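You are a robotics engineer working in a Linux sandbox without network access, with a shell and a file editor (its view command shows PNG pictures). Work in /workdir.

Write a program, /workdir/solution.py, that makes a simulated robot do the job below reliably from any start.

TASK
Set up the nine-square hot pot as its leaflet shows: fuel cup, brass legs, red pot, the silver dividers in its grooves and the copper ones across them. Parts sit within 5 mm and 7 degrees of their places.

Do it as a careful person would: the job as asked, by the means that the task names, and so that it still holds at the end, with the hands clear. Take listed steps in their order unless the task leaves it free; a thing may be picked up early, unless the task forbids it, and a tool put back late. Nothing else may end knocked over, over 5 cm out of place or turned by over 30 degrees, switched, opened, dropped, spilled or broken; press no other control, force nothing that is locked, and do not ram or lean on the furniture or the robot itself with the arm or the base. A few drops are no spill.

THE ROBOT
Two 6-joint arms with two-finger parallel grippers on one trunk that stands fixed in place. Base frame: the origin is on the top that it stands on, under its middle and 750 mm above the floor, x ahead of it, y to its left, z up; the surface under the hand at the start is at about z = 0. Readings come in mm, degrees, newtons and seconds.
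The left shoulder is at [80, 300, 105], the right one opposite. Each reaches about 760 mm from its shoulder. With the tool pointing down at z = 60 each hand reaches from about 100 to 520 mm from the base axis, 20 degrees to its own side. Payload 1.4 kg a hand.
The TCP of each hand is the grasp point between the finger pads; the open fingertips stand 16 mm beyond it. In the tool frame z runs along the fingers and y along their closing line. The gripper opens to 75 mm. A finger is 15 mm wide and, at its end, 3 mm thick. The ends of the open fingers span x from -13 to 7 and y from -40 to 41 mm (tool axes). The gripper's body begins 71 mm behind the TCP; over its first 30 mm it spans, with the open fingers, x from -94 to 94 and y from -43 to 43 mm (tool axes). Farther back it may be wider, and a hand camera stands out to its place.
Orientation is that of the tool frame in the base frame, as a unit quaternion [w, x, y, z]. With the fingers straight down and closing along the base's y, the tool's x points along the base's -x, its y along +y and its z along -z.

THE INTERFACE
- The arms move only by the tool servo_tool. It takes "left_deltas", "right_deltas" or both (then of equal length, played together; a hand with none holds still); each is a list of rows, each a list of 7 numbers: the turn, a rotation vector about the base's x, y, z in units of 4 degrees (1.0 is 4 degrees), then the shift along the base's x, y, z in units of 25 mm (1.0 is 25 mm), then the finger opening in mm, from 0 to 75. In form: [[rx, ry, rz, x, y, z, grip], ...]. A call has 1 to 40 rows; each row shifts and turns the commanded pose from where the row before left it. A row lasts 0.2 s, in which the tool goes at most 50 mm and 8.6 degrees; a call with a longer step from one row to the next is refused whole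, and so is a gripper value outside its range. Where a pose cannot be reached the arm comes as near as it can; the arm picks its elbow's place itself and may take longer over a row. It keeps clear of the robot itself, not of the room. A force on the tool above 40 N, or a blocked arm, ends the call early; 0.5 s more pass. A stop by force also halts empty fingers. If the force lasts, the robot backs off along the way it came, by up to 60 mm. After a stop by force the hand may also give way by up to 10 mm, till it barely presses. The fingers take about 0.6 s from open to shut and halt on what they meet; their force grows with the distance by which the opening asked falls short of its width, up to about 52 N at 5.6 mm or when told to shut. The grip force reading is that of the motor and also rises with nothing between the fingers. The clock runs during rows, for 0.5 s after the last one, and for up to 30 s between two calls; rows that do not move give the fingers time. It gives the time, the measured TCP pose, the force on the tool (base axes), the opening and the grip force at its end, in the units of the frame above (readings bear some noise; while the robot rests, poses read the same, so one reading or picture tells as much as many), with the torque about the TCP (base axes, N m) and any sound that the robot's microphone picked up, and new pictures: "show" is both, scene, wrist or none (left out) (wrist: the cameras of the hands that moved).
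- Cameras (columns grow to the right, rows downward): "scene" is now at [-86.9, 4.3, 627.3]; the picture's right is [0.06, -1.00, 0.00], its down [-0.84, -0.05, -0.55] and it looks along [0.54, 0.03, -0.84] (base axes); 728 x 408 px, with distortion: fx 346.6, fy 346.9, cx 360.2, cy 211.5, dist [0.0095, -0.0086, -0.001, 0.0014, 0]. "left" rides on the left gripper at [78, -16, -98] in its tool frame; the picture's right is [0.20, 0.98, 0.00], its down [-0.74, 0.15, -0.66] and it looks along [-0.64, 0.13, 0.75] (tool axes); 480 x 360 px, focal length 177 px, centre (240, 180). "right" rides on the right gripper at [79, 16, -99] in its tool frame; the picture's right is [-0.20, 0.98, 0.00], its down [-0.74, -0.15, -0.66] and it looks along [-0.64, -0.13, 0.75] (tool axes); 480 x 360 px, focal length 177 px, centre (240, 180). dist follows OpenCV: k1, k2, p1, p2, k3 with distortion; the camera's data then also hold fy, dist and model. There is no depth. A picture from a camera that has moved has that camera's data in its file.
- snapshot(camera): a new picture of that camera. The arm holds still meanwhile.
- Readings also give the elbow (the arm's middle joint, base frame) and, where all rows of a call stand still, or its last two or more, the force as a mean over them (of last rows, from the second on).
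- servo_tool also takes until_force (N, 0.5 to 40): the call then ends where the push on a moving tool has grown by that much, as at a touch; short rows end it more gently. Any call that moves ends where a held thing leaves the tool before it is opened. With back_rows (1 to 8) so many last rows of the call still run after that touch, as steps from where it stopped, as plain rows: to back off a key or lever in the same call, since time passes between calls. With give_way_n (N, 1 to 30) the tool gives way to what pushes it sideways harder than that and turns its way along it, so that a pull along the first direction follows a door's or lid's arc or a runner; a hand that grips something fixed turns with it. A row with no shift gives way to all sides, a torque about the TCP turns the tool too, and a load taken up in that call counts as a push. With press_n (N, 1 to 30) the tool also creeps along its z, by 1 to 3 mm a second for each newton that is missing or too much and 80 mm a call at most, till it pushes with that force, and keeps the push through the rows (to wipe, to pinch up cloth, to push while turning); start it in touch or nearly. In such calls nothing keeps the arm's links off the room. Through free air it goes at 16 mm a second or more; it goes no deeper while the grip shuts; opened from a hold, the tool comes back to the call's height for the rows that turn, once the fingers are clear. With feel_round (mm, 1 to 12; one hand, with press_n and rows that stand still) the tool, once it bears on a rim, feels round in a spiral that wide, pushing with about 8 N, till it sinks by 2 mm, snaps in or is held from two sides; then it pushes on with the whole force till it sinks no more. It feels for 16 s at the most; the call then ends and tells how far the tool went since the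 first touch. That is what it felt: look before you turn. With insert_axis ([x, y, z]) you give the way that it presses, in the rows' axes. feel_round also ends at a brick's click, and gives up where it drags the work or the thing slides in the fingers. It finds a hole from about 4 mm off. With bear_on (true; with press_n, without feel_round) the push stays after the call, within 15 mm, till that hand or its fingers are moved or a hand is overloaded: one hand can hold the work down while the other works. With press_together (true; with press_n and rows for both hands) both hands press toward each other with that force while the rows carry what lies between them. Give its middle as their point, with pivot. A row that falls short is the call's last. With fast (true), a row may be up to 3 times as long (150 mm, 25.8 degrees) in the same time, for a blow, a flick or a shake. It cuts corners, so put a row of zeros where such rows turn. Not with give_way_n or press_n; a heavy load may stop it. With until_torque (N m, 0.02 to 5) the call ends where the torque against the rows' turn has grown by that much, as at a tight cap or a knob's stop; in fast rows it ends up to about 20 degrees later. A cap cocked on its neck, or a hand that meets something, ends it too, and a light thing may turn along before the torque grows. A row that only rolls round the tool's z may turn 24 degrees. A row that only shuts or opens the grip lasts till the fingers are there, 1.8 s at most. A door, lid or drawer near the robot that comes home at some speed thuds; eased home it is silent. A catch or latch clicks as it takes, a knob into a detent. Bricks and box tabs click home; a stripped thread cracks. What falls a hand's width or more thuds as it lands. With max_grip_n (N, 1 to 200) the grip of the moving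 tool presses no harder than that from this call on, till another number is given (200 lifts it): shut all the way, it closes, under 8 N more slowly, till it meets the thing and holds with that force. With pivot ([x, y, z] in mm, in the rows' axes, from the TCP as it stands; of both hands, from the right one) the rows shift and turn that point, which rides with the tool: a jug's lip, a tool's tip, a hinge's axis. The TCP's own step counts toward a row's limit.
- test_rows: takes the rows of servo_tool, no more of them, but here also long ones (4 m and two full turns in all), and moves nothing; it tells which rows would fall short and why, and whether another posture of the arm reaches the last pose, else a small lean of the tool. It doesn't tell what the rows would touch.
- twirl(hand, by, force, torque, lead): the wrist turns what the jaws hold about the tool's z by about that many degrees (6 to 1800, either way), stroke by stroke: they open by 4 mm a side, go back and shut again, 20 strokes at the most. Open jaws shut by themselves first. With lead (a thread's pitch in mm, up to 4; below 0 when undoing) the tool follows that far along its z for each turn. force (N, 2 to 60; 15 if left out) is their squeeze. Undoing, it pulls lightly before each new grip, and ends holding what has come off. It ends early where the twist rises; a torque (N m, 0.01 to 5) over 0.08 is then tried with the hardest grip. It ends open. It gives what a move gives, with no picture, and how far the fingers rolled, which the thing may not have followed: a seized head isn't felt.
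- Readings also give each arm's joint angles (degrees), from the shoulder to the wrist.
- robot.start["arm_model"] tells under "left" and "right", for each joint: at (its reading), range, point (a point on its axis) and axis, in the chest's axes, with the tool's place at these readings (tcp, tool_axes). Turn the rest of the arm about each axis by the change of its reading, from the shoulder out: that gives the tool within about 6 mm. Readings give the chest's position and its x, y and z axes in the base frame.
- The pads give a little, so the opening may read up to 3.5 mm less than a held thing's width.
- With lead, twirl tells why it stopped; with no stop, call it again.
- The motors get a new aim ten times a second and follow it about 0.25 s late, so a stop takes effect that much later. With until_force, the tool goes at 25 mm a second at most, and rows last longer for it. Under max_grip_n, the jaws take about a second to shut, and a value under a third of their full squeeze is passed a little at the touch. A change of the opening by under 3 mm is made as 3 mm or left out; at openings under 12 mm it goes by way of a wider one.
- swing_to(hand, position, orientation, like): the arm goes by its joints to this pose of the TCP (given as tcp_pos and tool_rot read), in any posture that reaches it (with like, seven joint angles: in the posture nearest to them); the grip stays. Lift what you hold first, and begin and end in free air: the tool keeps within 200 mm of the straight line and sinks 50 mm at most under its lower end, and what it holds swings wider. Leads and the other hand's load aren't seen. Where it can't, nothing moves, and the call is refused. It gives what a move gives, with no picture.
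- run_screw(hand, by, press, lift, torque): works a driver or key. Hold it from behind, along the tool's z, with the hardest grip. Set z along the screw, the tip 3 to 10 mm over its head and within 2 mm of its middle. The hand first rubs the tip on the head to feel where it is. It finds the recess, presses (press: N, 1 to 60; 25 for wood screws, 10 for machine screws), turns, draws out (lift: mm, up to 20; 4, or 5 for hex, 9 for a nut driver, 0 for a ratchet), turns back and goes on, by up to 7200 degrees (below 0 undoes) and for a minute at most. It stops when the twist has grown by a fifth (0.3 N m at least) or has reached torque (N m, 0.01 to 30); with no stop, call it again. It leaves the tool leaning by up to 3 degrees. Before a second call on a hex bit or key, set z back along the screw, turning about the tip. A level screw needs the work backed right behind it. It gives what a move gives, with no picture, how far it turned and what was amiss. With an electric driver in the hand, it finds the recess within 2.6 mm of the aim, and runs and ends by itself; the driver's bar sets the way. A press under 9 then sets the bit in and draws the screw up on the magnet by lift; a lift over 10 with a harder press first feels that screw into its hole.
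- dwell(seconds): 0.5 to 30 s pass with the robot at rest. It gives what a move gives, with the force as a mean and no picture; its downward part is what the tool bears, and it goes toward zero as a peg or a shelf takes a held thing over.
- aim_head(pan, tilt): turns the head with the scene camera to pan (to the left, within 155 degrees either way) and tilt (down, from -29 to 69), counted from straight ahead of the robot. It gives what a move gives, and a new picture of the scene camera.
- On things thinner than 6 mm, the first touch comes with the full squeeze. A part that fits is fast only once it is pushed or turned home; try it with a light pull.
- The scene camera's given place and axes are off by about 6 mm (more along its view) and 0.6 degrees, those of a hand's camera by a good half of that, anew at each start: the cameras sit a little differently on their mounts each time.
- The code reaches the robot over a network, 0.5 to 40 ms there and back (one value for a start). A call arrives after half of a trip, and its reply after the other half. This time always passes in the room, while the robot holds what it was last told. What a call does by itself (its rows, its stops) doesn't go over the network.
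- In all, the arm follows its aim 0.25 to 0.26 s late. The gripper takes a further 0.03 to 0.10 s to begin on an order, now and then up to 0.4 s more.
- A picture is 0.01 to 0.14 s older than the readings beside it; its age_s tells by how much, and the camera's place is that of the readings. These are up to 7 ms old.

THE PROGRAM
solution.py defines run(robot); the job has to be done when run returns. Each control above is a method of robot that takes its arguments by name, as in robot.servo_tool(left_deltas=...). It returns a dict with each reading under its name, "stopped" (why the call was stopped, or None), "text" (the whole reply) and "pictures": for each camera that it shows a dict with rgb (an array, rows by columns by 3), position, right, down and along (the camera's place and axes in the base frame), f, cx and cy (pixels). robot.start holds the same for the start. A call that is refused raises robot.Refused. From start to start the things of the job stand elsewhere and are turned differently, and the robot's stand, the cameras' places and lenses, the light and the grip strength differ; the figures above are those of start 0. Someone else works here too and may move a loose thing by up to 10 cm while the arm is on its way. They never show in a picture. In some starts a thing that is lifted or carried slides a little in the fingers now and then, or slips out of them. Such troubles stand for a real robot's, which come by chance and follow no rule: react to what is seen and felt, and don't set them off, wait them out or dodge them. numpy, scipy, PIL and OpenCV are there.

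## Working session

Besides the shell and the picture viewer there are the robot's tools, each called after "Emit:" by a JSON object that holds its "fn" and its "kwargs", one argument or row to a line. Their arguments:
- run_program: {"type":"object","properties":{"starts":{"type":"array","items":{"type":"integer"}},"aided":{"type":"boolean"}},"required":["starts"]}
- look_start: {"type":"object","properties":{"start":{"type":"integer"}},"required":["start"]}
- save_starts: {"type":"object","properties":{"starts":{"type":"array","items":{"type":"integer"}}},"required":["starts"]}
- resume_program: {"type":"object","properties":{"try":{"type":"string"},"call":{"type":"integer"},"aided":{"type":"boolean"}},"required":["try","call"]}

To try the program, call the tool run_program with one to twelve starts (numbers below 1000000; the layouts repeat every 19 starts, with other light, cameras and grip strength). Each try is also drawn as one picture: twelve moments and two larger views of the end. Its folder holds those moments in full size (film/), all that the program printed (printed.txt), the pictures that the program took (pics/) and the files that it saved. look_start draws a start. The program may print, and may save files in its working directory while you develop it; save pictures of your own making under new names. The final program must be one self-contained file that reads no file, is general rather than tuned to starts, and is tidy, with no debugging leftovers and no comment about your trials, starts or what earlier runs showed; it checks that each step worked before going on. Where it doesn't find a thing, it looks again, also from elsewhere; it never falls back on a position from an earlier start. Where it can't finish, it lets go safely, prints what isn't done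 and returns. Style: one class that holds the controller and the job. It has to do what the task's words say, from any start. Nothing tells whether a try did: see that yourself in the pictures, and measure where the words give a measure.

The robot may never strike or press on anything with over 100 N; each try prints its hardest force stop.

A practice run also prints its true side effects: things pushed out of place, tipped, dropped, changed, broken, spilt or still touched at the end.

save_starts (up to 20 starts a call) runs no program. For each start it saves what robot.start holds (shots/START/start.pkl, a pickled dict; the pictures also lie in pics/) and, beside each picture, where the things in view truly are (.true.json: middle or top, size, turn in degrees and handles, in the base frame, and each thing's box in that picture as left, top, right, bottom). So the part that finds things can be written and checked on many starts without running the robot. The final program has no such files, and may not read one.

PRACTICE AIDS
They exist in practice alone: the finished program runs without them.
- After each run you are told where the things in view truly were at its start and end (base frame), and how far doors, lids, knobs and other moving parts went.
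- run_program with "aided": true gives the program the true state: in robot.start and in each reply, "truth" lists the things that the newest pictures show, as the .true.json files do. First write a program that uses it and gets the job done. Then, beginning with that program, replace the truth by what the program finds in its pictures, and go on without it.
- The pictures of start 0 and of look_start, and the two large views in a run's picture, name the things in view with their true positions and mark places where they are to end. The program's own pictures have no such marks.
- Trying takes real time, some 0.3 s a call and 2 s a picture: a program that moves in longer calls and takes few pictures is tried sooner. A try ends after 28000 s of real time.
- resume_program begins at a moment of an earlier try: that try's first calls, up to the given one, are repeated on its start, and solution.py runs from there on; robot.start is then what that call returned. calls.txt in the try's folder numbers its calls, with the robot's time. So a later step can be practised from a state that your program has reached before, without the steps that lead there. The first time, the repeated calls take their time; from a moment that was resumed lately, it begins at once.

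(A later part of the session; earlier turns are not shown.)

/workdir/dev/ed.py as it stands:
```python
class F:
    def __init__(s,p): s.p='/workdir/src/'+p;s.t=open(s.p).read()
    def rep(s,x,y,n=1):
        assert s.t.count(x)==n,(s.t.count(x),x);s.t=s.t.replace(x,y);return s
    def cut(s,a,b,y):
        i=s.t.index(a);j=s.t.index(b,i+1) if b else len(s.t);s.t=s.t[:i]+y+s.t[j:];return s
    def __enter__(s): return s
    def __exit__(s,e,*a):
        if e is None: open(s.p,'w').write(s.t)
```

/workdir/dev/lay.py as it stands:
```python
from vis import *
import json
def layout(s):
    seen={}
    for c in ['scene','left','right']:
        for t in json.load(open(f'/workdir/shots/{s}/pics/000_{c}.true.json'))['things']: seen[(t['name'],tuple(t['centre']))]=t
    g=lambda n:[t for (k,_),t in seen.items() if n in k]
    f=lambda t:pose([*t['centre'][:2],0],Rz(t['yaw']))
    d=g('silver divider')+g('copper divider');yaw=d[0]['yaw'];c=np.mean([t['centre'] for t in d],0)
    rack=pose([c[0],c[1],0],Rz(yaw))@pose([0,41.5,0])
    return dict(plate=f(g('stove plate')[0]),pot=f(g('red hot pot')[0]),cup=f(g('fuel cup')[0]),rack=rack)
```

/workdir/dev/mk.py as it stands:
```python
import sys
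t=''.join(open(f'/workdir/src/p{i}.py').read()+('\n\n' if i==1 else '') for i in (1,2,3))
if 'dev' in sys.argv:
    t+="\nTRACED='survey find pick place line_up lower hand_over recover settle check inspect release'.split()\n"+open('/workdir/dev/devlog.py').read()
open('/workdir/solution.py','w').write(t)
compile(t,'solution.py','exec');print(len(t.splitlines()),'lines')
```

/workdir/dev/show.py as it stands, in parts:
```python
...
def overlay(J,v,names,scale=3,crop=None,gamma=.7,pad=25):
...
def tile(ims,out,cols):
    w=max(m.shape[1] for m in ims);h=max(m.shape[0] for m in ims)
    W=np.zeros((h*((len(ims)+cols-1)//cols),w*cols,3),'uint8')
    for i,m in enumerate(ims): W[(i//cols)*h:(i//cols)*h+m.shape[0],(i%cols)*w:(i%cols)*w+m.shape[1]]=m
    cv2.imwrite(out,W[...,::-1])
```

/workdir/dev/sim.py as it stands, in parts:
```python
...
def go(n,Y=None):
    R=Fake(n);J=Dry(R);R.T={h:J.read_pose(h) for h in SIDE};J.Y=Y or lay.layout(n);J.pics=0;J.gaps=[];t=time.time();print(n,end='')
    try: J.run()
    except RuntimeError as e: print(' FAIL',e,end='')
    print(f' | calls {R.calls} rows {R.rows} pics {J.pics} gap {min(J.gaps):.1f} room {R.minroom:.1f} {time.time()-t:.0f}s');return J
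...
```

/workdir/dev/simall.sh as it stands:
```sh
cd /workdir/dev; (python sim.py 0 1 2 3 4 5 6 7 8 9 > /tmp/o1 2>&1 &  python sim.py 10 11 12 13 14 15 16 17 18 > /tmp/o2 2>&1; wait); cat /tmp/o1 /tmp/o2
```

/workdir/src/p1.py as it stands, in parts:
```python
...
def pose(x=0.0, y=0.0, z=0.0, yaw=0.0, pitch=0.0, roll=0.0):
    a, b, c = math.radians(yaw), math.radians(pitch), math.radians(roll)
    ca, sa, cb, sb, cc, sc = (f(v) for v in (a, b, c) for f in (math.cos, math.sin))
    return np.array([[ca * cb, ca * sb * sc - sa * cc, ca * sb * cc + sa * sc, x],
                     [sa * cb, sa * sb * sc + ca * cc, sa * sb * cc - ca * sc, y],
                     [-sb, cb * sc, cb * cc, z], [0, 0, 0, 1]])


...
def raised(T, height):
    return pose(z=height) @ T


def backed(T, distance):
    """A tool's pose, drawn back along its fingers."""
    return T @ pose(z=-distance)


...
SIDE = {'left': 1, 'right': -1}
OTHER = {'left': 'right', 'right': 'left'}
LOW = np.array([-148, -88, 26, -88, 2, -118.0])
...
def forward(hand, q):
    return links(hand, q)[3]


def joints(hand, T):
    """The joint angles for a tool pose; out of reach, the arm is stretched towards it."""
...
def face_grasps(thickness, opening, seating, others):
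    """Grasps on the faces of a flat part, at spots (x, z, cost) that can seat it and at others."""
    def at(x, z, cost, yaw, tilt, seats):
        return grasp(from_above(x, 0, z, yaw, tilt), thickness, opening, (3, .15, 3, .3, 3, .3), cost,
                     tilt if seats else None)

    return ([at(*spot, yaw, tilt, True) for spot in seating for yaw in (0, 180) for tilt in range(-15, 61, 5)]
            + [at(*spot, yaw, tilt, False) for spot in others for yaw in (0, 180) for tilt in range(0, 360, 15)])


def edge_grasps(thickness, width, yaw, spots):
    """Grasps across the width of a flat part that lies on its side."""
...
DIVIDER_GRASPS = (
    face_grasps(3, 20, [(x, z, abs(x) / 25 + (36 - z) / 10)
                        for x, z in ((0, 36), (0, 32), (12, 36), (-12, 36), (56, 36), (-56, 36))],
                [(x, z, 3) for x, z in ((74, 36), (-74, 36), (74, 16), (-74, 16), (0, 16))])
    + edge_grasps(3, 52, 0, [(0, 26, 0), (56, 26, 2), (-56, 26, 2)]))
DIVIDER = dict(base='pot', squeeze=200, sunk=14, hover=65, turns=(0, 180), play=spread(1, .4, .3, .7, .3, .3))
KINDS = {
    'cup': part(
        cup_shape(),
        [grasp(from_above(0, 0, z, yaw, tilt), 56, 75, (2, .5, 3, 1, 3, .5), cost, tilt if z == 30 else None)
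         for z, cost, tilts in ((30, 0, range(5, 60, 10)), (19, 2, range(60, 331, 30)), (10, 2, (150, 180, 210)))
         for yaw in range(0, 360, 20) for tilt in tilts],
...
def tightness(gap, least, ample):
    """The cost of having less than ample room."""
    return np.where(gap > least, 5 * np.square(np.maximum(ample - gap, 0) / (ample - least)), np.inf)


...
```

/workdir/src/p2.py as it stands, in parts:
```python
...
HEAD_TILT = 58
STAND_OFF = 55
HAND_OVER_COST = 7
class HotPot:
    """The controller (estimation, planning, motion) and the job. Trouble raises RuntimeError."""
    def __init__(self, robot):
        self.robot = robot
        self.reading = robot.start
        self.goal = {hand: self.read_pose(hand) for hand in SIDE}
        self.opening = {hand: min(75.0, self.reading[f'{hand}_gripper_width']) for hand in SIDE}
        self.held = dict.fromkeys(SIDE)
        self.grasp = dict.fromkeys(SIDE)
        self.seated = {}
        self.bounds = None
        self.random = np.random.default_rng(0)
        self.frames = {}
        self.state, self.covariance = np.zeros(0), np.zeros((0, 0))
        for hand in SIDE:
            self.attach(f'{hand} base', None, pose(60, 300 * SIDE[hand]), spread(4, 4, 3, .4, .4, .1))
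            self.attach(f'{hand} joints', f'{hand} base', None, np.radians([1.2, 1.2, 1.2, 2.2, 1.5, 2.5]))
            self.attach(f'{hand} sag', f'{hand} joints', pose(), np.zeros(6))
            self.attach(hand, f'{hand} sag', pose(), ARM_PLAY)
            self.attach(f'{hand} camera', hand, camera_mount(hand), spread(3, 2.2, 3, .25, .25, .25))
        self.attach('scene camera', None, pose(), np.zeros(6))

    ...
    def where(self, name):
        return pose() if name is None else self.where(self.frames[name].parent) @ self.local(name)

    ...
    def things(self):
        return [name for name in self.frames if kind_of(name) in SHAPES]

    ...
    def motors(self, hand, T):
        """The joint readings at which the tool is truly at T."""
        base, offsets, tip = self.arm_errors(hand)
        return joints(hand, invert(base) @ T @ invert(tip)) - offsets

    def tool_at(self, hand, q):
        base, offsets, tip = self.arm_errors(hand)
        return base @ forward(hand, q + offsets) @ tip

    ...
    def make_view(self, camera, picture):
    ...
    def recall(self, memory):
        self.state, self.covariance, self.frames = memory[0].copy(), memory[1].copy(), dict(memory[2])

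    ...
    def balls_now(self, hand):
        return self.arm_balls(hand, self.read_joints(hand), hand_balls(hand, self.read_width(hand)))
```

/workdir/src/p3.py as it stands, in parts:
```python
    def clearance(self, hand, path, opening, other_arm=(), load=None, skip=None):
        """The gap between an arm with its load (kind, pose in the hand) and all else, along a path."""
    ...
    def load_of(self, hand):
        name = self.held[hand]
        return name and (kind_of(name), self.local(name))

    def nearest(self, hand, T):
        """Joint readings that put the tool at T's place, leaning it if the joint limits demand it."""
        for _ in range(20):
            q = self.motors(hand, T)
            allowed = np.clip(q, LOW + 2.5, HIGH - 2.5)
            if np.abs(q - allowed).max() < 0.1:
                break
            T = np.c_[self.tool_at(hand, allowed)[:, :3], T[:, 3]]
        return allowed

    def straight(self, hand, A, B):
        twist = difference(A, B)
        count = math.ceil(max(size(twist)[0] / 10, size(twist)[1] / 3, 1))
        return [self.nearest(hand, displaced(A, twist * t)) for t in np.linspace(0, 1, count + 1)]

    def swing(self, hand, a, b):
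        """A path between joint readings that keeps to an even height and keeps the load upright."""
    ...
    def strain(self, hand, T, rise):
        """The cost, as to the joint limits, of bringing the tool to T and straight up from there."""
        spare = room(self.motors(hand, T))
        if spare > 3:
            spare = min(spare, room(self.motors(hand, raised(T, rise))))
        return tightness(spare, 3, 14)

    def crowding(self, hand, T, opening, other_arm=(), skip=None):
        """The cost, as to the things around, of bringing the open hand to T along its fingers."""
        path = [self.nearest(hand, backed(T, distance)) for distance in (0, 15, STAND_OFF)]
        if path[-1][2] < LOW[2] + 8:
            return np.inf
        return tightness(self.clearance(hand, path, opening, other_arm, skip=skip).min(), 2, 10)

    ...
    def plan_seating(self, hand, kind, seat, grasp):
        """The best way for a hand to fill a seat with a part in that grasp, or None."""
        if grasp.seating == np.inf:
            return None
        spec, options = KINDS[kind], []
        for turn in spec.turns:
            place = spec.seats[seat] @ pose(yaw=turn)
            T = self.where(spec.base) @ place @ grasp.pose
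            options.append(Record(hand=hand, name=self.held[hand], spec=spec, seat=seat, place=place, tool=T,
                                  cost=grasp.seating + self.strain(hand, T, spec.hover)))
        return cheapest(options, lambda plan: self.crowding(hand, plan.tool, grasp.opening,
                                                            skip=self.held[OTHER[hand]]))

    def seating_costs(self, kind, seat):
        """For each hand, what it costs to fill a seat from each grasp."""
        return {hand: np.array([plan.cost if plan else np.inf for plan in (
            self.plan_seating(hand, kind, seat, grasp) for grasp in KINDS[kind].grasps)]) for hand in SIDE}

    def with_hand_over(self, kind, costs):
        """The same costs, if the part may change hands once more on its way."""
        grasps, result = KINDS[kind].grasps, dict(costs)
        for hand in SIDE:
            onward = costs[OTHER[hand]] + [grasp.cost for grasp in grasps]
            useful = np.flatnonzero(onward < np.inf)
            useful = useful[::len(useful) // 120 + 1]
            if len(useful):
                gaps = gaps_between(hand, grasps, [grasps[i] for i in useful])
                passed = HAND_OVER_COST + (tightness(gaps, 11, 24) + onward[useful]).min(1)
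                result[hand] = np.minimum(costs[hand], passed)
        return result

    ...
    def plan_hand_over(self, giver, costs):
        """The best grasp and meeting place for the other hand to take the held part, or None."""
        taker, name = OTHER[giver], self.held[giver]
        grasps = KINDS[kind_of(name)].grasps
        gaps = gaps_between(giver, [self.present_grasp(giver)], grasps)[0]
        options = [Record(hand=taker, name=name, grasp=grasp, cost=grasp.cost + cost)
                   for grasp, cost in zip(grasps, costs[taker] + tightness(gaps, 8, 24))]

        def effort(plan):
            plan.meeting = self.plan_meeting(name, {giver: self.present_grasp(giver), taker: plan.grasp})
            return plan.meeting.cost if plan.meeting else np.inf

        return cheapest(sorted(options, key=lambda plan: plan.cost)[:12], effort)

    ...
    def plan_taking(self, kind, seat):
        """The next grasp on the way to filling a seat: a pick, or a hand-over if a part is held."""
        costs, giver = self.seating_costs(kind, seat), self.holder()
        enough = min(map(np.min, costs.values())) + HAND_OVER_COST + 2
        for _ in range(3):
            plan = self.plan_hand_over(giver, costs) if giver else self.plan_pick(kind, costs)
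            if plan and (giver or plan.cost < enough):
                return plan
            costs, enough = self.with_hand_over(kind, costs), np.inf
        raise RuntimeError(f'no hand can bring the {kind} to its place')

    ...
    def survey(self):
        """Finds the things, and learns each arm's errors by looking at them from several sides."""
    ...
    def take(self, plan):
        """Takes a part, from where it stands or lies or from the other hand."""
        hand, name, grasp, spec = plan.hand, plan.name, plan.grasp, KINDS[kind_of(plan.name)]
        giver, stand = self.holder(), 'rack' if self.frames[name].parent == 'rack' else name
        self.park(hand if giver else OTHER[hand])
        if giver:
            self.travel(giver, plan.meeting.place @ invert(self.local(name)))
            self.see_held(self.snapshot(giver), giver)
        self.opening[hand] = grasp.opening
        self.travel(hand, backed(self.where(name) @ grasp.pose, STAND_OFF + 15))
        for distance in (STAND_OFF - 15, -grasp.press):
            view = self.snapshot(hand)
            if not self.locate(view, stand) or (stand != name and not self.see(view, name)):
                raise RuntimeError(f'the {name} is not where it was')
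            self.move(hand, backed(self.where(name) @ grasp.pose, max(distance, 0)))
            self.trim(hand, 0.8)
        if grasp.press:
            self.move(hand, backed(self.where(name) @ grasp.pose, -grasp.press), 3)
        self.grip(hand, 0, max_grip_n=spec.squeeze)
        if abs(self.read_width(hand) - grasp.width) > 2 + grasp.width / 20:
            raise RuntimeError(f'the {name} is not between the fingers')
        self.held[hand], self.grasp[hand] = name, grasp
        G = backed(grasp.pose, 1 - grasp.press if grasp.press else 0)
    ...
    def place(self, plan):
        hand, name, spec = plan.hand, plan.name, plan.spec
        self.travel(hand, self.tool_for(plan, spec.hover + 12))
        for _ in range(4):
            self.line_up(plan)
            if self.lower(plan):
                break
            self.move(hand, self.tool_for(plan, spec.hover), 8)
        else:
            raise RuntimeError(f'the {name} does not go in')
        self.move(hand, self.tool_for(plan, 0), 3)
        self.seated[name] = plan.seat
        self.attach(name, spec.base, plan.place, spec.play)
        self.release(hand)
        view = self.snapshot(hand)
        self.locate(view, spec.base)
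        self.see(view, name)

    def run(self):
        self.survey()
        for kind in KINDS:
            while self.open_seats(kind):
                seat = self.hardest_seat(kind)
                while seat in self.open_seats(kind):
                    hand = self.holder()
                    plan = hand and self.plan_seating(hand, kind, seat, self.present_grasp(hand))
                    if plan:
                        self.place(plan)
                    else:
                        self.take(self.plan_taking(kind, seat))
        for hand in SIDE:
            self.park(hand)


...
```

```bash
cd /workdir; cat > /tmp/e.py <<'EOF'
import sys;sys.path.insert(0,'/workdir/dev')
from ed import F
with F('p1.py') as f:
    f.cut("    face_grasps(3, 20, [","    + edge_grasps(3",'''    face_grasps(3, 16, [(x, 36, abs(x) / 25) for x in (0, 10, -10, 24, -24, 40, -40, 54, -54, 78, -78)],
                [(x, z, 3) for x, z in ((74, 26), (-74, 26), (40, 16), (-40, 16))])
''')
    f.rep("for tilt in range(-15, 61, 5)]\n            +","for tilt in range(-40, 61, 5)]\n            +")
    f.rep("tilt if seats else None)","tilt if seats and tilt >= -15 else None)")
with F('p3.py') as f:
    f.rep("tightness(gaps, 11, 24)","tightness(gaps, 5, 22)").rep("tightness(gaps, 8, 24)","tightness(gaps, 2, 22)")
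    f.rep("useful[::len(useful) // 120 + 1]","self.random.permutation(useful)[:160]")
EOF
python /tmp/e.py; sh dev/simall.sh
```

```text
0 cup:l4 leg:r1 leg:r2 leg:r4 leg:r1 pot:l0 sil:r15(78,36,t25) >l3(-40,36,t25) sil:r15(78,36,t25) >l3(-40,36,t25) cop:r3(0,36,t25) cop:r3(0,36,t20) | calls 197 rows 1931 pics 77 gap 9.5 room 2.5 29s
1 cup:l4 leg:l5 [NOWAY left {'left': 'leg 1', 'right': None} [ 361.5 -171.7   97.7] [ 53.8  52.2  38.5  59.8  70.2 -30.9] [468.3  53.2 103.7] [ 38.1  42.3  52.8  75.3 123.8  73.2] ] FAIL the left arm has no clear way | calls 32 rows 360 pics 18 gap 15.5 room 3.0 9s
2 cup:l4 leg:r1 leg:r2 leg:r6 leg:r8 pot:l0 sil:r7(0,36,t25) sil:r3(0,36,t25) cop:r3(0,36,t20) cop:r3(0,36,t20) | calls 180 rows 1726 pics 69 gap 9.5 room 2.5 26s
3 cup:r4 leg:r1 leg:r0 leg:r1 leg:r0 pot:l0 sil:r2(0,36,t20) sil:r2(0,36,t20) cop:l22(10,36,t55) [gap -6 at 52/58 left None ['pot'] [ 334.2 -219.1  120. ] [ 56.5  37.5  69.9  22.   64.6 -19.4]] >r11(74,26,t60) >l1(0,36,t25) FAIL no hand can bring the copper to its place | calls 174 rows 1720 pics 71 gap -6.4 room 2.5 61s
4 cup:l4 leg:r1 leg:r0 leg:r5 leg:r4 pot:l0 sil:r7(0,36,t25) sil:r15(78,36,t25) >l3(-40,36,t25) cop:r3(0,36,t25) cop:r3(0,36,t20) | calls 188 rows 1832 pics 73 gap 9.7 room 2.5 25s
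5 cup:l4 leg:l3 [NOWAY left {'left': 'leg 1', 'right': None} [ 380.1 -118.1   98.3] [ 51.3  51.1  37.9  67.8  80.6 -20.8] [380.1  22.3 104.3] [40.8 20.  86.6 48.4 89.1 -2. ] ] FAIL the left arm has no clear way | calls 32 rows 362 pics 18 gap 15.0 room 2.8 11s
6 cup:l4 leg:l1 leg:r3 leg:r1 leg:r2 pot:l0 sil:l3(0,36,t25) [NOWAY left {'left': 'silver 1', 'right': None} [ 171.3 -224.7   76.3] [78.3 51.4 42.5 61.1 91.8  3.9] [358.1  64.2 205.3] [ 35.   17.7  65.5  79.2  72.  -44.2] ] FAIL the left arm has no clear way | calls 105 rows 999 pics 48 gap 9.0 room 2.8 24s
7 cup:r4 leg:r1 leg:r0 leg:r1 leg:r3 pot:r0 sil:r3(0,36,t25) sil:r3(10,36,t20) cop:r10(10,36,t15) cop:r9(0,36,t15) | calls 178 rows 1612 pics 69 gap 6.5 room 2.5 21s
8 cup:l4 leg:r1 leg:r0 leg:r1 leg:r0 pot:l0 sil:l3(-10,36,t25) [NOWAY left {'left': None, 'right': None} [290.3 130.2 183.3] [36.4 -4.5 95.4 69.1 89.8 -0.6] [ 192.  -190.1  105.8] [74.7 42.2 52.1 60.8 88.2 -3.9] ] FAIL the left arm has no clear way | calls 101 rows 1010 pics 45 gap 9.7 room 2.5 13s
9 cup:l4 leg:r1 leg:r0 leg:r1 leg:r1 pot:l0 sil:r2(0,36,t20) sil:r2(0,36,t15) cop:r8(0,36,t25) cop:r12(10,36,t40) [gap -3 at 31/37 right None ['pot'] [ 334.2 -282.7  142.9] [ 18.7   3.2  99.8  85.5 128.8 106.4]] | calls 179 rows 1680 pics 69 gap -3.3 room 2.5 20s
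10 cup:l4 leg:r1 leg:l3 [NOWAY left {'left': 'leg 3', 'right': None} [ 393.3 -133.4   85.7] [ 47.6  52.5  40.1  63.4  63.8 -44.7] [315.9 113.4  91.7] [ 46.9  10.7 101.5  70.5 124.9  94.7] ] FAIL the left arm has no clear way | calls 48 rows 537 pics 24 gap 9.9 room 2.8 21s
11 cup:l4 leg:r1 leg:r1 leg:r4 leg:r8 pot:l0 sil:r2(0,36,t25) sil:r2(0,36,t20) cop:l21(-0,36,t50) >r12(-74,26,t-165) [NOWAY left {'left': 'copper 2', 'right': None} [ 395.1 -209.7   74.9] [ 50.4  53.6  48.   37.2  58.7 -30.6] [306.6  21.9 283.3] [ 22.7 -12.6 134.9 -34.3  34.9  84.9] ] FAIL the left arm has no clear way | calls 145 rows 1432 pics 60 gap 7.4 room 2.5 29s
12 cup:l4 leg:r1 leg:r1 [NOWAY right {'left': None, 'right': 'leg 2'} [ 404.4 -260.1   99. ] [  6.7  16.4  90.4  72.9 105.   88.7] [377.5  61.7 105. ] [48.7 49.7 37.2 79.  95.3 20.1] ] FAIL the right arm has no clear way | calls 48 rows 540 pics 24 gap 13.5 room 2.5 9s
13 cup:l4 leg:r1 leg:r0 leg:r1 leg:r0 pot:l0 sil:r3(0,36,t25) sil:r2(0,36,t20) cop:r6(0,36,t25) cop:r3(0,36,t25) | calls 178 rows 1613 pics 69 gap 9.7 room 2.5 21s
14 cup:l4 leg:r1 leg:r1 leg:r0 leg:r1 pot:l0 sil:r4(0,36,t25) sil:r2(0,36,t25) cop:r5(0,36,t25) cop:r3(0,36,t25) | calls 178 rows 1630 pics 69 gap 13.5 room 2.5 21s
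15 cup:l4 leg:r1 leg:r1 leg:r1 leg:r1 pot:l0 sil:r4(0,36,t25) sil:r20(78,36,t15) >l7(-40,36,t30) cop:r3(0,36,t20) cop:r3(0,36,t20) | calls 189 rows 1836 pics 73 gap 5.5 room 2.5 27s
16 cup:l4 leg:r1 leg:r0 leg:r1 leg:r0 pot:l0 sil:r2(0,36,t25) sil:r2(0,36,t20) cop:r10(-10,36,t25) FAIL no hand can bring the copper to its place | calls 159 rows 1517 pics 63 gap 9.7 room 2.5 24s
17 cup:l4 leg:r1 leg:r0 leg:r1 leg:r3 pot:l0 sil:r2(0,36,t20) sil:r2(0,36,t20) FAIL no hand can bring the copper to its place | calls 138 rows 1310 pics 57 gap 9.7 room 2.5 26s
18 cup:l4 leg:r1 leg:r1 leg:r1 leg:r2 pot:l0 sil:r17(78,36,t25) >l3(-40,36,t25) sil:r18(78,36,t20) >l4(-40,36,t30) cop:r3(0,36,t20) cop:r3(0,36,t20) | calls 199 rows 2016 pics 77 gap 9.5 room 2.5 22s
```

```bash
cd /workdir/dev; cat > d3.py <<'EOF'
from sim import *
for n in sys.argv[1:]:
  J=go(int(n));hand,T,opening=J.fail;self=J
  start=self.tool_at(hand, joints(hand, self.goal[hand]));B=self.balls_now(OTHER[hand])
  for height, inward in itertools.product((120,180,240), (0, 70)):
    ups = []
    for end in (start, T):
        toward = np.r_[[60, 300 * SIDE[hand]] - end[:2, 3], 0]
        high = raised(end, max(0, height - end[2, 3]))
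        ups.append(self.straight(hand, end, high))
        if inward: ups[-1] += self.straight(hand, high, pose(*toward * inward / np.linalg.norm(toward)) @ high)
    p = ups[0] + self.swing(hand, ups[0][-1], ups[1][-1]) + ups[1][::-1]
    g = self.clearance(hand, p, opening, B, self.load_of(hand));i=g.argmin()
    why=[n for n in J.things() if J.clearance(hand,p[i:i+1],opening,B,J.load_of(hand),skip=n)[0]>g[i]+.01]
    if J.clearance(hand,p[i:i+1],opening,(),J.load_of(hand))[0]>g[i]+.01: why.append('other')
    print(height,inward,g[[0,-1]],g.min().round(),i,len(ups[0]),len(g)-len(ups[1]),why,forward(hand,p[i])[:3,3],p[i])
EOF
(python d3.py 1 5 12 > /tmp/o1 & python d3.py 6 8 > /tmp/o2; wait); cat /tmp/o1 /tmp/o2 | grep -v NOWAY
```

```text
120 0 [20. 21.] -45.0 4 4 32 [] [ 310.2 -101.5   11.9] [ 53.8  66.4  28.5  85.5  70.2 -30.9]
120 70 [20. 21.] -45.0 3 12 40 [] [ 310.2 -101.5   11.9] [ 53.8  66.4  28.5  85.5  70.2 -30.9]
180 0 [20. 21.] -48.0 2 10 38 [] [ 309.8 -101.     8.6] [ 53.8  66.8  28.5  85.5  70.2 -30.9]
180 70 [20. 21.] -48.0 2 18 46 [] [ 309.8 -101.     8.6] [ 53.8  66.8  28.5  85.5  70.2 -30.9]
240 0 [20. 21.] -47.0 2 16 44 [] [ 309.8 -101.1    9.2] [ 53.8  66.7  28.5  85.5  70.2 -30.9]
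240 70 [20. 21.] -47.0 2 24 52 [] [ 309.8 -101.1    9.2] [ 53.8  66.7  28.5  85.5  70.2 -30.9]
120 0 [20. 21.] -37.0 4 4 19 [] [345.5 -74.8  22.8] [ 51.3  64.7  28.5  85.5  80.6 -20.8]
120 70 [20. 21.] -37.0 3 12 23 [] [345.5 -74.8  22.8] [ 51.3  64.7  28.5  85.5  80.6 -20.8]
180 0 [20. 21.] -40.0 2 10 22 [] [345.1 -74.4  19.7] [ 51.3  65.1  28.5  85.5  80.6 -20.8]
180 70 [20. 21.] -40.0 2 18 29 [] [345.1 -74.4  19.7] [ 51.3  65.1  28.5  85.5  80.6 -20.8]
240 0 [20. 21.] -39.0 2 16 29 [] [345.2 -74.5  20.3] [ 51.3  65.   28.5  85.5  80.6 -20.8]
240 70 [20. 21.] -39.0 2 24 37 [] [345.2 -74.5  20.3] [ 51.3  65.   28.5  85.5  80.6 -20.8]
120 0 [20. 21.] -16.0 28 4 29 [] [372.8  56.4  43.6] [48.7 62.  28.5 85.5 95.3 20.1]
120 70 [20. 21.] -16.0 40 12 33 [] [372.8  56.4  43.6] [48.7 62.  28.5 85.5 95.3 20.1]
180 0 [20. 21.] -12.0 41 10 35 [] [373.1  56.7  47.2] [48.7 61.5 28.5 85.5 95.3 20.1]
180 70 [20. 21.] -12.0 53 18 39 [] [373.1  56.7  47.2] [48.7 61.5 28.5 85.5 95.3 20.1]
240 0 [20. 21.] -12.0 53 16 41 [] [373.2  56.8  47.7] [48.7 61.5 28.5 85.5 95.3 20.1]
240 70 [20. 21.] -12.0 65 24 45 [] [373.2  56.8  47.7] [48.7 61.5 28.5 85.5 95.3 20.1]
120 0 [20. 19.] -60.0 4 6 33 [] [ 156.9 -155.5   10.2] [78.3 66.3 28.5 85.5 91.8  3.9]
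120 70 [20. 19.] -60.0 4 14 38 [] [ 156.9 -155.5   10.2] [78.3 66.3 28.5 85.5 91.8  3.9]
180 0 [20. 19.] -66.0 3 12 37 [] [ 156.7 -154.3    4.4] [78.3 67.1 28.5 85.5 91.8  3.9]
180 70 [20. 19.] -66.0 3 20 43 [] [ 156.7 -154.3    4.4] [78.3 67.1 28.5 85.5 91.8  3.9]
240 0 [20. 19.] -66.0 3 18 43 [] [ 156.7 -154.4    5. ] [78.3 67.  28.5 85.5 91.8  3.9]
240 70 [20. 19.] -66.0 3 26 50 [] [ 156.7 -154.4    5. ] [78.3 67.  28.5 85.5 91.8  3.9]
120 0 [15.7 10.1] -5.0 16 2 28 ['pot'] [281.4 -54.4 147.9] [57.8 21.2 74.4 61.5 88.9 -2.5]
120 70 [15.7 10.1] -8.0 28 10 33 ['pot'] [210.1 -70.4 131.5] [67.7 15.3 86.3 54.3 88.4 -3.4]
180 0 [15.7 10.1] -10.0 17 2 27 ['pot'] [267.5 -66.8 120.4] [60.3 32.1 63.5 71.3 88.8 -2.7]
180 70 [15.7 10.1] 4.0 43 10 33 ['silver 1'] [ 183.1 -157.8   66.7] [74.7 59.1 28.5 85.5 88.2 -3.9]
240 0 [15.7 10.1] 4.0 41 7 32 ['silver 1'] [ 183.  -157.2   59.9] [74.7 60.  28.5 85.5 88.2 -3.9]
240 70 [15.7 10.1] 4.0 55 15 38 ['silver 1'] [ 183.  -157.2   59.9] [74.7 60.  28.5 85.5 88.2 -3.9]
```

```bash
cd /workdir; cat > /tmp/e.py <<'EOF'
import sys;sys.path.insert(0,'/workdir/dev')
from ed import F
with F('p3.py') as f:
    f.rep('''        """Joint readings that put the tool at T's place, leaning it if the joint limits demand it."""
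        for _ in range(20):
            q = self.motors(hand, T)
''','''        """Joint readings that put the tool at or near T, leaning it if the joint limits demand it."""
        for _ in range(20):
            q = self.motors(hand, T)
            q += max(0, LOW[2] + 2.5 - q[2]) * np.array([0, -0.49, 1, -0.51, 0, 0])
''')
    f.rep("for distance in (0, 15, STAND_OFF)]","for distance in (0, 15, 40, STAND_OFF)]")
    f.rep("backed(self.where(name) @ grasp.pose, STAND_OFF + 15))","backed(self.where(name) @ grasp.pose, STAND_OFF))")
    f.rep("for distance in (STAND_OFF - 15, -grasp.press):","for distance in (40, 0):")
    f.rep("max(distance, 0)))","distance))")
    f.rep("cost=grasp.seating + self.strain(hand, T, spec.hover)))","cost=grasp.seating + self.turn_costs.get((kind, turn), 0)\n                                  + self.strain(hand, T, spec.hover)))")
    f.rep('''    def seating_costs(''','''    def weigh_turns(self):
        """The copper dividers leave the least choice of grasps, so the pot is turned to suit them."""
        hand = 'left' if self.where('rack')[1, 3] > self.where('plate')[1, 3] else 'right'
        pot, copper = KINDS['pot'], KINDS['copper']
        central = [grasp for grasp in copper.grasps if abs(grasp.pose[0, 3]) < 5 and grasp.seating < 2]
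        for turn in pot.turns:
            base = self.where('plate') @ pot.seats[0] @ pose(yaw=turn)
            self.turn_costs['pot', turn] = sum(
                min(20, *(grasp.seating + self.strain(hand, base @ seat @ grasp.pose, copper.hover)
                          for grasp in central)) for seat in copper.seats)

    def seating_costs(''')
    f.rep("        self.survey()\n","        self.survey()\n        self.weigh_turns()\n")
    f.rep("for _ in range(3):\n            plan = self.plan_hand","for _ in range(4):\n            plan = self.plan_hand")
with F('p2.py') as f:
    f.rep("STAND_OFF = 55","STAND_OFF = 62")
    f.rep("        self.bounds = None\n","        self.bounds = None\n        self.turn_costs = {}\n")
EOF
python /tmp/e.py; sh dev/simall.sh
```

```text
0 cup:l4 leg:r1 leg:r2 leg:r4 leg:r1 pot:l1 sil:r15(78,36,t25) >l3(-40,36,t25) sil:r15(78,36,t25) >l3(-40,36,t25) cop:r3(0,36,t25) cop:r3(0,36,t20) | calls 197 rows 1926 pics 77 gap 9.5 room 2.5 29s
1 cup:l4 leg:l5 leg:r13 leg:r12 leg:r0 pot:l21 sil:l6(-10,36,t30) sil:l3(-24,36,t25) cop:r26(0,36,t0) >l18(-74,26,t90) >r8(0,36,t35) cop:r7(0,36,t25) | calls 196 rows 1846 pics 77 gap 7.0 room 2.5 27s
2 cup:l4 leg:r1 leg:r2 leg:r6 leg:r8 pot:l0 sil:r7(0,36,t25) sil:r3(0,36,t25) cop:r3(0,36,t20) cop:r3(0,36,t20) | calls 180 rows 1722 pics 69 gap 13.4 room 2.5 28s
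3 cup:r4 leg:r1 leg:r0 leg:r1 leg:r0 pot:l0 sil:r19(78,36,t20) >l4(-40,36,t30) sil:r20(78,36,t15) >l7(-40,36,t30) cop:r3(0,36,t20) cop:r3(0,36,t20) | calls 197 rows 1884 pics 77 gap 11.3 room 2.5 29s
4 cup:l4 leg:r1 leg:r0 leg:r5 leg:r4 pot:l0 sil:r7(0,36,t25) sil:r15(78,36,t25) >l3(-40,36,t25) cop:r3(0,36,t25) cop:r3(0,36,t20) | calls 188 rows 1831 pics 73 gap 11.3 room 2.5 29s
5 cup:l4 leg:l3 leg:r3 leg:r3 leg:r0 pot:l6 sil:l3(-10,36,t25) sil:l3(-10,36,t25) cop:r12(0,36,t30) cop:r4(0,36,t25) | calls 179 rows 1638 pics 69 gap 9.8 room 2.5 32s
6 cup:l4 leg:l1 leg:r3 leg:r1 leg:r2 pot:l21 sil:r4(0,36,t25) sil:l3(0,36,t25) cop:l3(0,36,t25) cop:l3(0,36,t25) | calls 180 rows 1682 pics 69 gap 10.4 room 2.5 29s
7 cup:r4 leg:r1 leg:r0 leg:r1 leg:r3 pot:l1 sil:r3(0,36,t25) sil:r3(10,36,t20) cop:r11(0,36,t15) cop:r13(0,36,t10) | calls 181 rows 1688 pics 69 gap 4.8 room 2.5 24s
8 cup:l4 leg:r1 leg:r0 leg:r1 leg:r0 pot:l0 sil:l3(-10,36,t25) sil:r17(78,36,t20) >l4(-40,36,t30) cop:r3(0,36,t25) cop:r3(0,36,t20) | calls 188 rows 1802 pics 73 gap 11.3 room 2.5 36s
9 cup:l4 leg:r1 leg:r0 leg:r1 leg:r1 pot:l0 sil:r6(40,36,t25) sil:r9(40,36,t25) cop:r3(0,36,t20) cop:r3(0,36,t20) | calls 180 rows 1661 pics 69 gap 15.5 room 2.5 22s
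10 cup:l4 leg:r1 leg:l3 leg:r3 leg:r0 pot:l1 sil:r6(0,36,t25) sil:r16(78,36,t25) >l4(-40,36,t25) cop:r4(0,36,t25) cop:r3(0,36,t25) | calls 190 rows 1833 pics 73 gap 9.5 room 2.5 38s
11 cup:l4 leg:r1 leg:r1 leg:r4 leg:r8 pot:l1 sil:r15(78,36,t25) >l3(-40,36,t25) sil:r15(78,36,t25) >l3(-40,36,t25) cop:r3(0,36,t25) cop:r3(0,36,t20) | calls 197 rows 1959 pics 77 gap 12.4 room 2.5 31s
12 cup:l4 leg:r1 leg:r1 leg:r1 leg:r0 pot:l1 sil:l6(-10,36,t30) sil:r17(78,36,t20) >l5(-40,36,t30) cop:r3(0,36,t25) cop:r3(0,36,t20) | calls 188 rows 1810 pics 73 gap 11.2 room 2.5 35s
13 cup:l4 leg:r1 leg:r0 leg:r1 leg:r0 pot:l1 sil:r5(0,36,t25) sil:r3(0,36,t25) cop:r3(0,36,t25) cop:r3(0,36,t20) | calls 178 rows 1607 pics 69 gap 11.3 room 2.5 22s
14 cup:l4 leg:r1 leg:r1 leg:r0 leg:r1 pot:l1 sil:r4(0,36,t25) sil:r2(0,36,t25) cop:r4(0,36,t25) cop:r3(0,36,t25) | calls 178 rows 1623 pics 69 gap 15.0 room 2.5 23s
15 cup:l4 leg:r1 leg:r1 leg:r1 leg:r1 pot:l0 sil:r4(0,36,t25) sil:r20(78,36,t15) >l7(-40,36,t30) cop:r3(0,36,t20) cop:r3(0,36,t20) | calls 189 rows 1830 pics 73 gap 8.0 room 2.5 47s
16 cup:l4 leg:r1 leg:r0 leg:r1 leg:r0 pot:l0 sil:r8(-10,36,t25) sil:r16(78,36,t25) >l3(-40,36,t25) cop:r3(0,36,t25) cop:r3(0,36,t20) | calls 188 rows 1832 pics 73 gap 11.3 room 2.5 30s
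17 cup:l4 leg:r1 leg:r0 leg:r1 leg:r3 pot:l0 sil:r15(78,36,t25) >l3(-40,36,t25) sil:r17(78,36,t25) >l3(-40,36,t25) cop:r3(0,36,t20) cop:r3(0,36,t20) | calls 197 rows 1920 pics 77 gap 11.3 room 2.5 41s
18 cup:l4 leg:r1 leg:r1 leg:r1 leg:r2 pot:l0 sil:r17(78,36,t25) >l3(-40,36,t25) sil:r18(78,36,t20) >l4(-40,36,t30) cop:r3(0,36,t20) cop:r3(0,36,t20) | calls 198 rows 1987 pics 77 gap 11.3 room 2.5 24s
```

```bash
cd /workdir; sed -i "s/survey find pick place/survey find take place/" dev/mk.py; python dev/mk.py dev
```

```text
1421 lines
```

Emit:
{"fn": "run_program", "kwargs": {
  "starts": [0,1],
  "aided": true
}}

```text
start 0: the program ran to its end; ended at 634 s after 380 calls; force stops 0; side effects: none; picture: runs/008_start0/film.png
truly, at the start (base frame, mm): cast iron stove plate middle [300.0, 35.0, 14.0], turned -116.0 degrees; fuel cup middle [482.0, 125.0, 19.0], turned 88.0 degrees; brass stove leg middle [445.0, -276.0, 54.0], turned -89.0 degrees; brass stove leg middle [443.0, -184.0, 54.0], turned -89.0 degrees; brass stove leg middle [488.0, -275.0, 54.0], turned -89.0 degrees; brass stove leg middle [486.0, -183.0, 54.0], turned -89.0 degrees; red hot pot middle [338.0, 314.0, 32.0], turned -3.0 degrees; silver divider middle [299.0, -233.0, 34.0], turned -89.0 degrees; silver divider middle [334.0, -232.0, 34.0], turned -89.0 degrees; copper divider middle [369.0, -231.0, 34.0], turned -89.0 degrees; copper divider middle [404.0, -231.0, 34.0], turned -89.0 degrees; blue drying rack middle [393.0, -231.0, 11.0], turned -89.0 degrees; end board middle [294.0, -445.0, 24.0], turned -90.0 degrees; square dish middle [387.0, 478.0, 14.0], turned -84.0 degrees; grooved side board middle [390.0, -495.0, 29.0], turned -90.0 degrees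; grooved side board middle [342.0, -495.0, 29.0], turned -90.0 degrees
truly, at the end (base frame, mm): cast iron stove plate middle [300.0, 35.0, 14.0], turned -116.0 degrees; brass stove leg middle [274.0, 108.0, 58.0], turned 109.0 degrees; brass stove leg middle [227.0, 9.0, 58.0], turned -161.0 degrees; red hot pot middle [299.0, 32.0, 120.0], turned -26.0 degrees; silver divider middle [313.0, 63.0, 118.0], turned -25.0 degrees; silver divider middle [285.0, 3.0, 118.0], turned -25.0 degrees; copper divider middle [269.0, 48.0, 118.0], turned -115.0 degrees; copper divider middle [329.0, 19.0, 118.0], turned -116.0 degrees; end board middle [294.0, -445.0, 24.0], turned -90.0 degrees; grooved side board middle [342.0, -495.0, 29.0], turned -90.0 degrees; small triangular dish middle [257.0, 492.0, 14.0], turned -170.0 degrees; end board middle [294.0, -545.0, 24.0], turned -90.0 degrees; green drying rack middle [342.0, -495.0, 1.0], turned -90.0 degrees; grooved side board middle [390.0, -495.0, 29.0], turned -90.0 degrees; ribbed drain board middle [177.0, -500.0, -1.0], turned -86.0 degrees; square dish middle [387.0, 478.0, 14.0], turned -84.0 degrees
cpu 44.123670365 calls 380 t 633.7

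start 1: the program ran to its end; ended at 206 s after 116 calls; force stops 0; side effects: hp leg0 is still touched; picture: runs/008_start1/film.png
truly, at the start (base frame, mm): cast iron stove plate middle [413.0, 10.0, 14.0], turned -7.0 degrees; fuel cup middle [497.0, 165.0, 19.0], turned 90.0 degrees; brass stove leg middle [361.0, -272.0, 54.0], turned -90.0 degrees; brass stove leg middle [362.0, -180.0, 54.0], turned -90.0 degrees; brass stove leg middle [404.0, -272.0, 54.0], turned -90.0 degrees; brass stove leg middle [405.0, -180.0, 54.0], turned -90.0 degrees; red hot pot middle [308.0, 268.0, 32.0], turned 1.0 degrees; silver divider middle [216.0, -225.0, 34.0], turned -90.0 degrees; silver divider middle [251.0, -225.0, 34.0], turned -90.0 degrees; copper divider middle [286.0, -225.0, 34.0], turned -90.0 degrees; copper divider middle [321.0, -225.0, 34.0], turned -90.0 degrees; blue drying rack middle [310.0, -225.0, 11.0], turned -90.0 degrees; end board middle [294.0, -445.0, 24.0], turned -90.0 degrees; square dish middle [387.0, 478.0, 14.0], turned -84.0 degrees; grooved side board middle [390.0, -495.0, 29.0], turned -90.0 degrees; grooved side board middle [342.0, -495.0, 29.0], turned -90.0 degrees
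truly, at the end (base frame, mm): cast iron stove plate middle [413.0, 10.0, 14.0], turned -7.0 degrees; fuel cup middle [413.0, 9.0, 31.0], turned 74.0 degrees; brass stove leg middle [374.0, -71.0, 270.0], turned 120.0 degrees; brass stove leg middle [461.0, -51.0, 58.0], turned -52.0 degrees; brass stove leg middle [404.0, -272.0, 54.0], turned -90.0 degrees; brass stove leg middle [405.0, -180.0, 54.0], turned -90.0 degrees; red hot pot middle [308.0, 268.0, 32.0], turned 1.0 degrees; silver divider middle [216.0, -225.0, 34.0], turned -90.0 degrees; silver divider middle [251.0, -225.0, 34.0], turned -90.0 degrees; copper divider middle [286.0, -225.0, 34.0], turned -90.0 degrees; copper divider middle [321.0, -225.0, 34.0], turned -90.0 degrees; end board middle [294.0, -445.0, 24.0], turned -90.0 degrees; grooved side board middle [342.0, -495.0, 29.0], turned -90.0 degrees; end board middle [294.0, -545.0, 24.0], turned -90.0 degrees; green drying rack middle [342.0, -495.0, 1.0], turned -90.0 degrees; grooved side board middle [390.0, -495.0, 29.0], turned -90.0 degrees
#116 !! take: the leg 2 is not seen in the hand
Traceback (most recent call last):
  File "solution.py", line 1412, in run
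    J.run()
    ~~~~~^^
  File "solution.py", line 1318, in run
    self.take(self.plan_taking(kind, seat))
    ~~~~~~~~~^^^^^^^^^^^^^^^^^^^^^^^^^^^^^^
  File "solution.py", line 1395, in method
    return getattr(HotPot, name)(s, *a, **k)
           ~~~~~~~~~~~~~~~~~~~~~^^^^^^^^^^^^
  File "solution.py", line 1251, in take
    self.see_held(self.snapshot(hand), hand)
    ~~~~~~~~~~~~~^^^^^^^^^^^^^^^^^^^^^^^^^^^
  File "solution.py", line 1217, in see_held
    raise RuntimeError(f'the {name} is not seen in the hand')
RuntimeError: the leg 2 is not seen in the hand

cpu 20.12451231 calls 116 t 206.0
```

```bash
cd /workdir; grep -A32 -m1 "take <silver" runs/008_start0/trace.txt | cut -c1-120; grep -B22 '!!' runs/008_start1/trace.txt | cut -c1-120
cat > dev/rep.py <<'EOF'
# offline access to a run's log
import sys,pickle,os,json
os.environ['OMP_NUM_THREADS']='1';os.environ['OPENBLAS_NUM_THREADS']='1'
exec(compile(''.join(open(f'/workdir/src/p{i}.py').read() for i in (1,2,3)),'sol','exec'))
exec(open('/workdir/dev/show.py').read())
np.set_printoptions(precision=1,suppress=True,linewidth=170)
class Run:
    def __init__(s,d):
        s.d=d if '/' in d else '/workdir/runs/'+d;L=pickle.load(open(s.d+'/log.pkl','rb'));s.log,s.end=L['log'],L['end'];s.calls={c[0]:c for c in L['calls']}
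        s.J=HotPot(Record(start=s.log[0]['before']['reading'],Refused=KeyError));s.fits=[e for e in s.log if e['kind']=='fit']
    def at(s,D):
        J=s.J;J.recall(D['memory']);J.reading=D['reading']
        for k in D:
            if k not in('memory','reading','n'): setattr(J,k,dict(D[k]) if isinstance(D[k],dict) else D[k])
        return J
    def view(s,n,cam=None):
        P=s.calls[n][3]['pictures'];cam=cam or list(P)[0]
        return s.J.make_view(cam,dict(P[cam],rgb=cv2.imread(f'{s.d}/pics/{n:03d}_{cam}.png')[...,::-1].copy()))
    def last(s,n): return [e for e in s.fits if e['pic']==n]
    def show(s,ns,out='/workdir/dev/a.png',scale=2,cols=2,crop=None,names=None):
        ims=[]
        for n in ns:
            E=s.last(n);J=s.at(E[-1]['after']);v=s.view(n)
            ims.append(overlay(J,v,names or list({e['name'] for e in E}),scale,crop))
        tile(ims,out,cols)
if __name__=='__main__':
    Run(sys.argv[1]).show([int(a) for a in sys.argv[2:]])
EOF
python dev/rep.py 008_start1 107 110 116
```

```text
#211 t=338 take <silver 2 right>
     #214 r rack      share 0.92 amount 326.71 surprise 1.05 moved [-0.2  0.5  0. ] [0.  0.  0.1]
     #214 r silver 2  share 0.95 amount 16.17 surprise 0.28 moved [ 0.  -0.4  0. ] [-0.   0.1  0. ]
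     #219 r rack      share 0.94 amount 304.13 surprise 0.96 moved [-0.  -0.2  0. ] [-0.  0.  0.]
     #219 r silver 2  share 0.98 amount 17.23 surprise 0.61 moved [ 0.  -0.4  0. ] [-0.  -0.1  0. ]
     #225 r silver 2  share 1.00 amount 8.94 surprise 0.86 moved [-0.  -0.7  2.3] [-0.8 -0.   0. ]
#225 t=364 take <silver 2 left>
     #227 r silver 2  share 1.00 amount 8.97 surprise 0.32 moved [-0.3 -0.4  0.1] [0.1 0.1 0.2]
     #229 l silver 2  share 0.93 amount 44.89 surprise 0.96 moved [ 1.6  0.4 -1.8] [-0.9  0.1 -0.8]
     #234 l silver 2  share 0.93 amount 39.59 surprise 0.68 moved [-0.1 -0.3 -0.1] [-0.1  0.  -0.1]
#239 t=389 release right
     #243 l silver 2  share 0.94 amount 24.77 surprise 1.59 moved [-1.7  2.8  1.9] [ 1.3 -0.1  0.7]
#243 t=399 place <silver 2 left>
#244 t=404 line_up <silver 2 left>
     #245 l silver 2  share 0.95 amount 24.32 surprise 0.95 moved [ 1.2 -0.6  1.8] [-0.7 -1.6 -0.1]
     #245 l pot       share 0.91 amount 167.03 surprise 1.52 moved [-0.3  0.  -0. ] [ 0.  -0.1  0. ]
     #250 l silver 2  share 0.97 amount 24.34 surprise 0.31 moved [ 0.2 -0.1  0.5] [-0.1 -0.3 -0. ]
     #250 l pot       share 0.91 amount 160.83 surprise 0.94 moved [-0.  0.  0.] [ 0.  -0.   0.1]
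     #255 l silver 2  share 0.97 amount 24.29 surprise 0.25 moved [-0.1  0.  -0.3] [ 0.2  0.3 -0. ]
     #255 l pot       share 0.88 amount 161.08 surprise 2.04 moved [0.1 0.  0. ] [-0.  0.  0.]
#255 t=413 lower <silver 2 left>
#267 t=432 release left
     #270 l pot       share 0.86 amount 127.68 surprise 1.40 moved [-0.1  0.   0. ] [ 0.  -0.   0.1]
     #270 l silver 2  share 1.00 amount 20.77 surprise 0.82 moved [-0.3 -0.1 -0. ] [ 0.1 -0.1  0.1]
#270 t=436 take <silver 1 right>
     #273 r rack      share 0.97 amount 298.22 surprise 0.40 moved [0.1 0.1 0. ] [ 0.  -0.   0.1]
     #273 r silver 1  share 1.00 amount 17.33 surprise 0.23 moved [0.  0.3 0. ] [ 0.  -0.1 -0. ]
     #275 r rack      share 0.96 amount 285.38 surprise 0.50 moved [ 0.1 -0.   0. ] [ 0. -0.  0.]
     #275 r silver 1  share 1.00 amount 17.76 surprise 0.13 moved [ 0. -0.  0.] [-0.  0. -0.]
     #280 r silver 1  share 1.00 amount 9.60 surprise 0.68 moved [-0.1 -1.1  0.7] [-1.2  0.   0.1]
#280 t=458 take <silver 1 left>
     #282 r silver 1  share 0.95 amount 12.31 surprise 0.83 moved [ 2.9 -1.2 -2. ] [-0.7 -0.3 -0.8]
     #284 l silver 1  share 0.92 amount 36.18 surprise 0.76 moved [-0.6  0.2  0.2] [0.1 0.2 0.4]
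     #74 l plate     share 0.97 amount 87.43 surprise 0.67 moved [-0.  0.  0.] [ 0. -0. -0.]
     #79 l leg 1     share 1.00 amount 27.42 surprise 0.46 moved [ 0.2 -0.1 -0.2] [ 0.2  0.2 -0. ]
     #79 l plate     share 0.97 amount 79.29 surprise 2.70 moved [ 0.  0. -0.] [-0.  0.  0.]
     #83 l leg 1     share 0.94 amount 27.41 surprise 0.36 moved [ 0.  -0.  -0.2] [ 0.1  0.1 -0. ]
     #83 l plate     share 0.91 amount 81.38 surprise 1.36 moved [-0.  0.  0.] [-0. -0.  0.]
#83 t=139 lower <leg 1 left>
#88 t=147 release left
     #91 l plate     share 0.97 amount 87.88 surprise 1.10 moved [ 0. -0. -0.] [-0.  0.  0.]
     #91 l leg 1     share 0.87 amount 39.34 surprise 1.38 moved [0.2 0.  0.1] [0.  0.3 0.3]
#91 t=151 take <leg 2 right>
     #94 r rack      share 0.92 amount 436.24 surprise 1.99 moved [-1.6 -0.7 -0. ] [-0.   0.  -0.2]
     #94 r leg 2     share 0.95 amount 39.33 surprise 1.07 moved [-0.2 -0.5  0. ] [-0.   0.2  0.1]
     #96 r rack      share 0.93 amount 420.88 surprise 1.42 moved [ 0.2 -0.2 -0. ] [-0.   0.   0.1]
     #96 r leg 2     share 0.94 amount 46.89 surprise 0.78 moved [-0.1  0.   0. ] [0.  0.1 0.1]
     #101 r leg 2     share 1.00 amount 27.85 surprise 0.78 moved [ 0.1 -0.3  0.7] [-0.9 -0.1  0.1]
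#101 t=170 take <leg 2 left>
     #104 r leg 2     share 0.96 amount 27.88 surprise 0.52 moved [-0.2 -0.5  0.2] [0.1 0.  0.2]
     #106 l leg 2     share 1.00 amount 17.50 surprise 2.04 moved [-0.1 -1.5 -1. ] [ 0.1  0.3 -0.1]
     #110 l leg 2     share 0.89 amount 23.57 surprise 2.42 moved [ 0.4  1.5 -0.6] [-0.9 -0.3 -0.5]
#112 t=195 release right
     #116 l leg 2     share 0.00 amount 0.00 surprise 0.00 moved [0. 0. 0.] [0. 0. 0.]
     #116 l leg 2     share 0.00 amount 0.00 surprise 0.00 moved [0. 0. 0.] [0. 0. 0.]
#116 !! take: the leg 2 is not seen in the handTraceback (most recent call last):
  File "/workdir/dev/rep.py", line 27, in <module>
    Run(sys.argv[1]).show([int(a) for a in sys.argv[2:]])
    ~~~~~~~~~~~~~~~~~~~~~^^^^^^^^^^^^^^^^^^^^^^^^^^^^^^^^
  File "/workdir/dev/rep.py", line 23, in show
    E=s.last(n);J=s.at(E[-1]['after']);v=s.view(n)
                       ~^^^^
IndexError: list index out of range
```

```bash
cd /workdir; python dev/rep.py 008_start1 104 106 110 116; python - <<'EOF'
import sys;sys.path.insert(0,'dev')
from rep import *
R=Run('008_start1')
for e in R.log:
    if e['kind']=='take':
        a=e['a'][0];G=a['grasp'].pose;p=G@pose(-4);print(a['name'],a['hand'],round(float(a['cost']),1),p[:3,3],G[:3,0],G[:3,2])
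EOF
```

```text
cup left 3.9 [ 0.  0. 30.] [-1.   0.  -0.3] [ 0.3  0.  -1. ]
leg 1 left 4.4 [-0.  0. 58.] [-0.8  0.  -0.6] [ 0.6  0.  -0.8]
leg 2 right 5.5 [ 0.  0. 58.] [-0.9  0.  -0.4] [ 0.4  0.  -0.9]
leg 2 left 10.7 [ 0. -0. 12.] [-0.7  0.  -0.7] [-0.7  0.   0.7][ WARN:0@0.401] global loadsave.cpp:275 findDecoder imread_('/workdir/runs/008_start1/pics/104_right.png'): can't open/read file: check file path/integrity
Traceback (most recent call last):
  File "/workdir/dev/rep.py", line 27, in <module>
    Run(sys.argv[1]).show([int(a) for a in sys.argv[2:]])
    ~~~~~~~~~~~~~~~~~~~~~^^^^^^^^^^^^^^^^^^^^^^^^^^^^^^^^
  File "/workdir/dev/rep.py", line 23, in show
    E=s.last(n);J=s.at(E[-1]['after']);v=s.view(n)
                                         ~~~~~~^^^
  File "/workdir/dev/rep.py", line 18, in view
    return s.J.make_view(cam,dict(P[cam],rgb=cv2.imread(f'{s.d}/pics/{n:03d}_{cam}.png')[...,::-1].copy()))
                                             ~~~~~~~~~~~~~~~~~~~~~~~~~~~~~~~~~~~~~~~~~~~^^^^^^^^^^
TypeError: 'NoneType' object is not subscriptable
```

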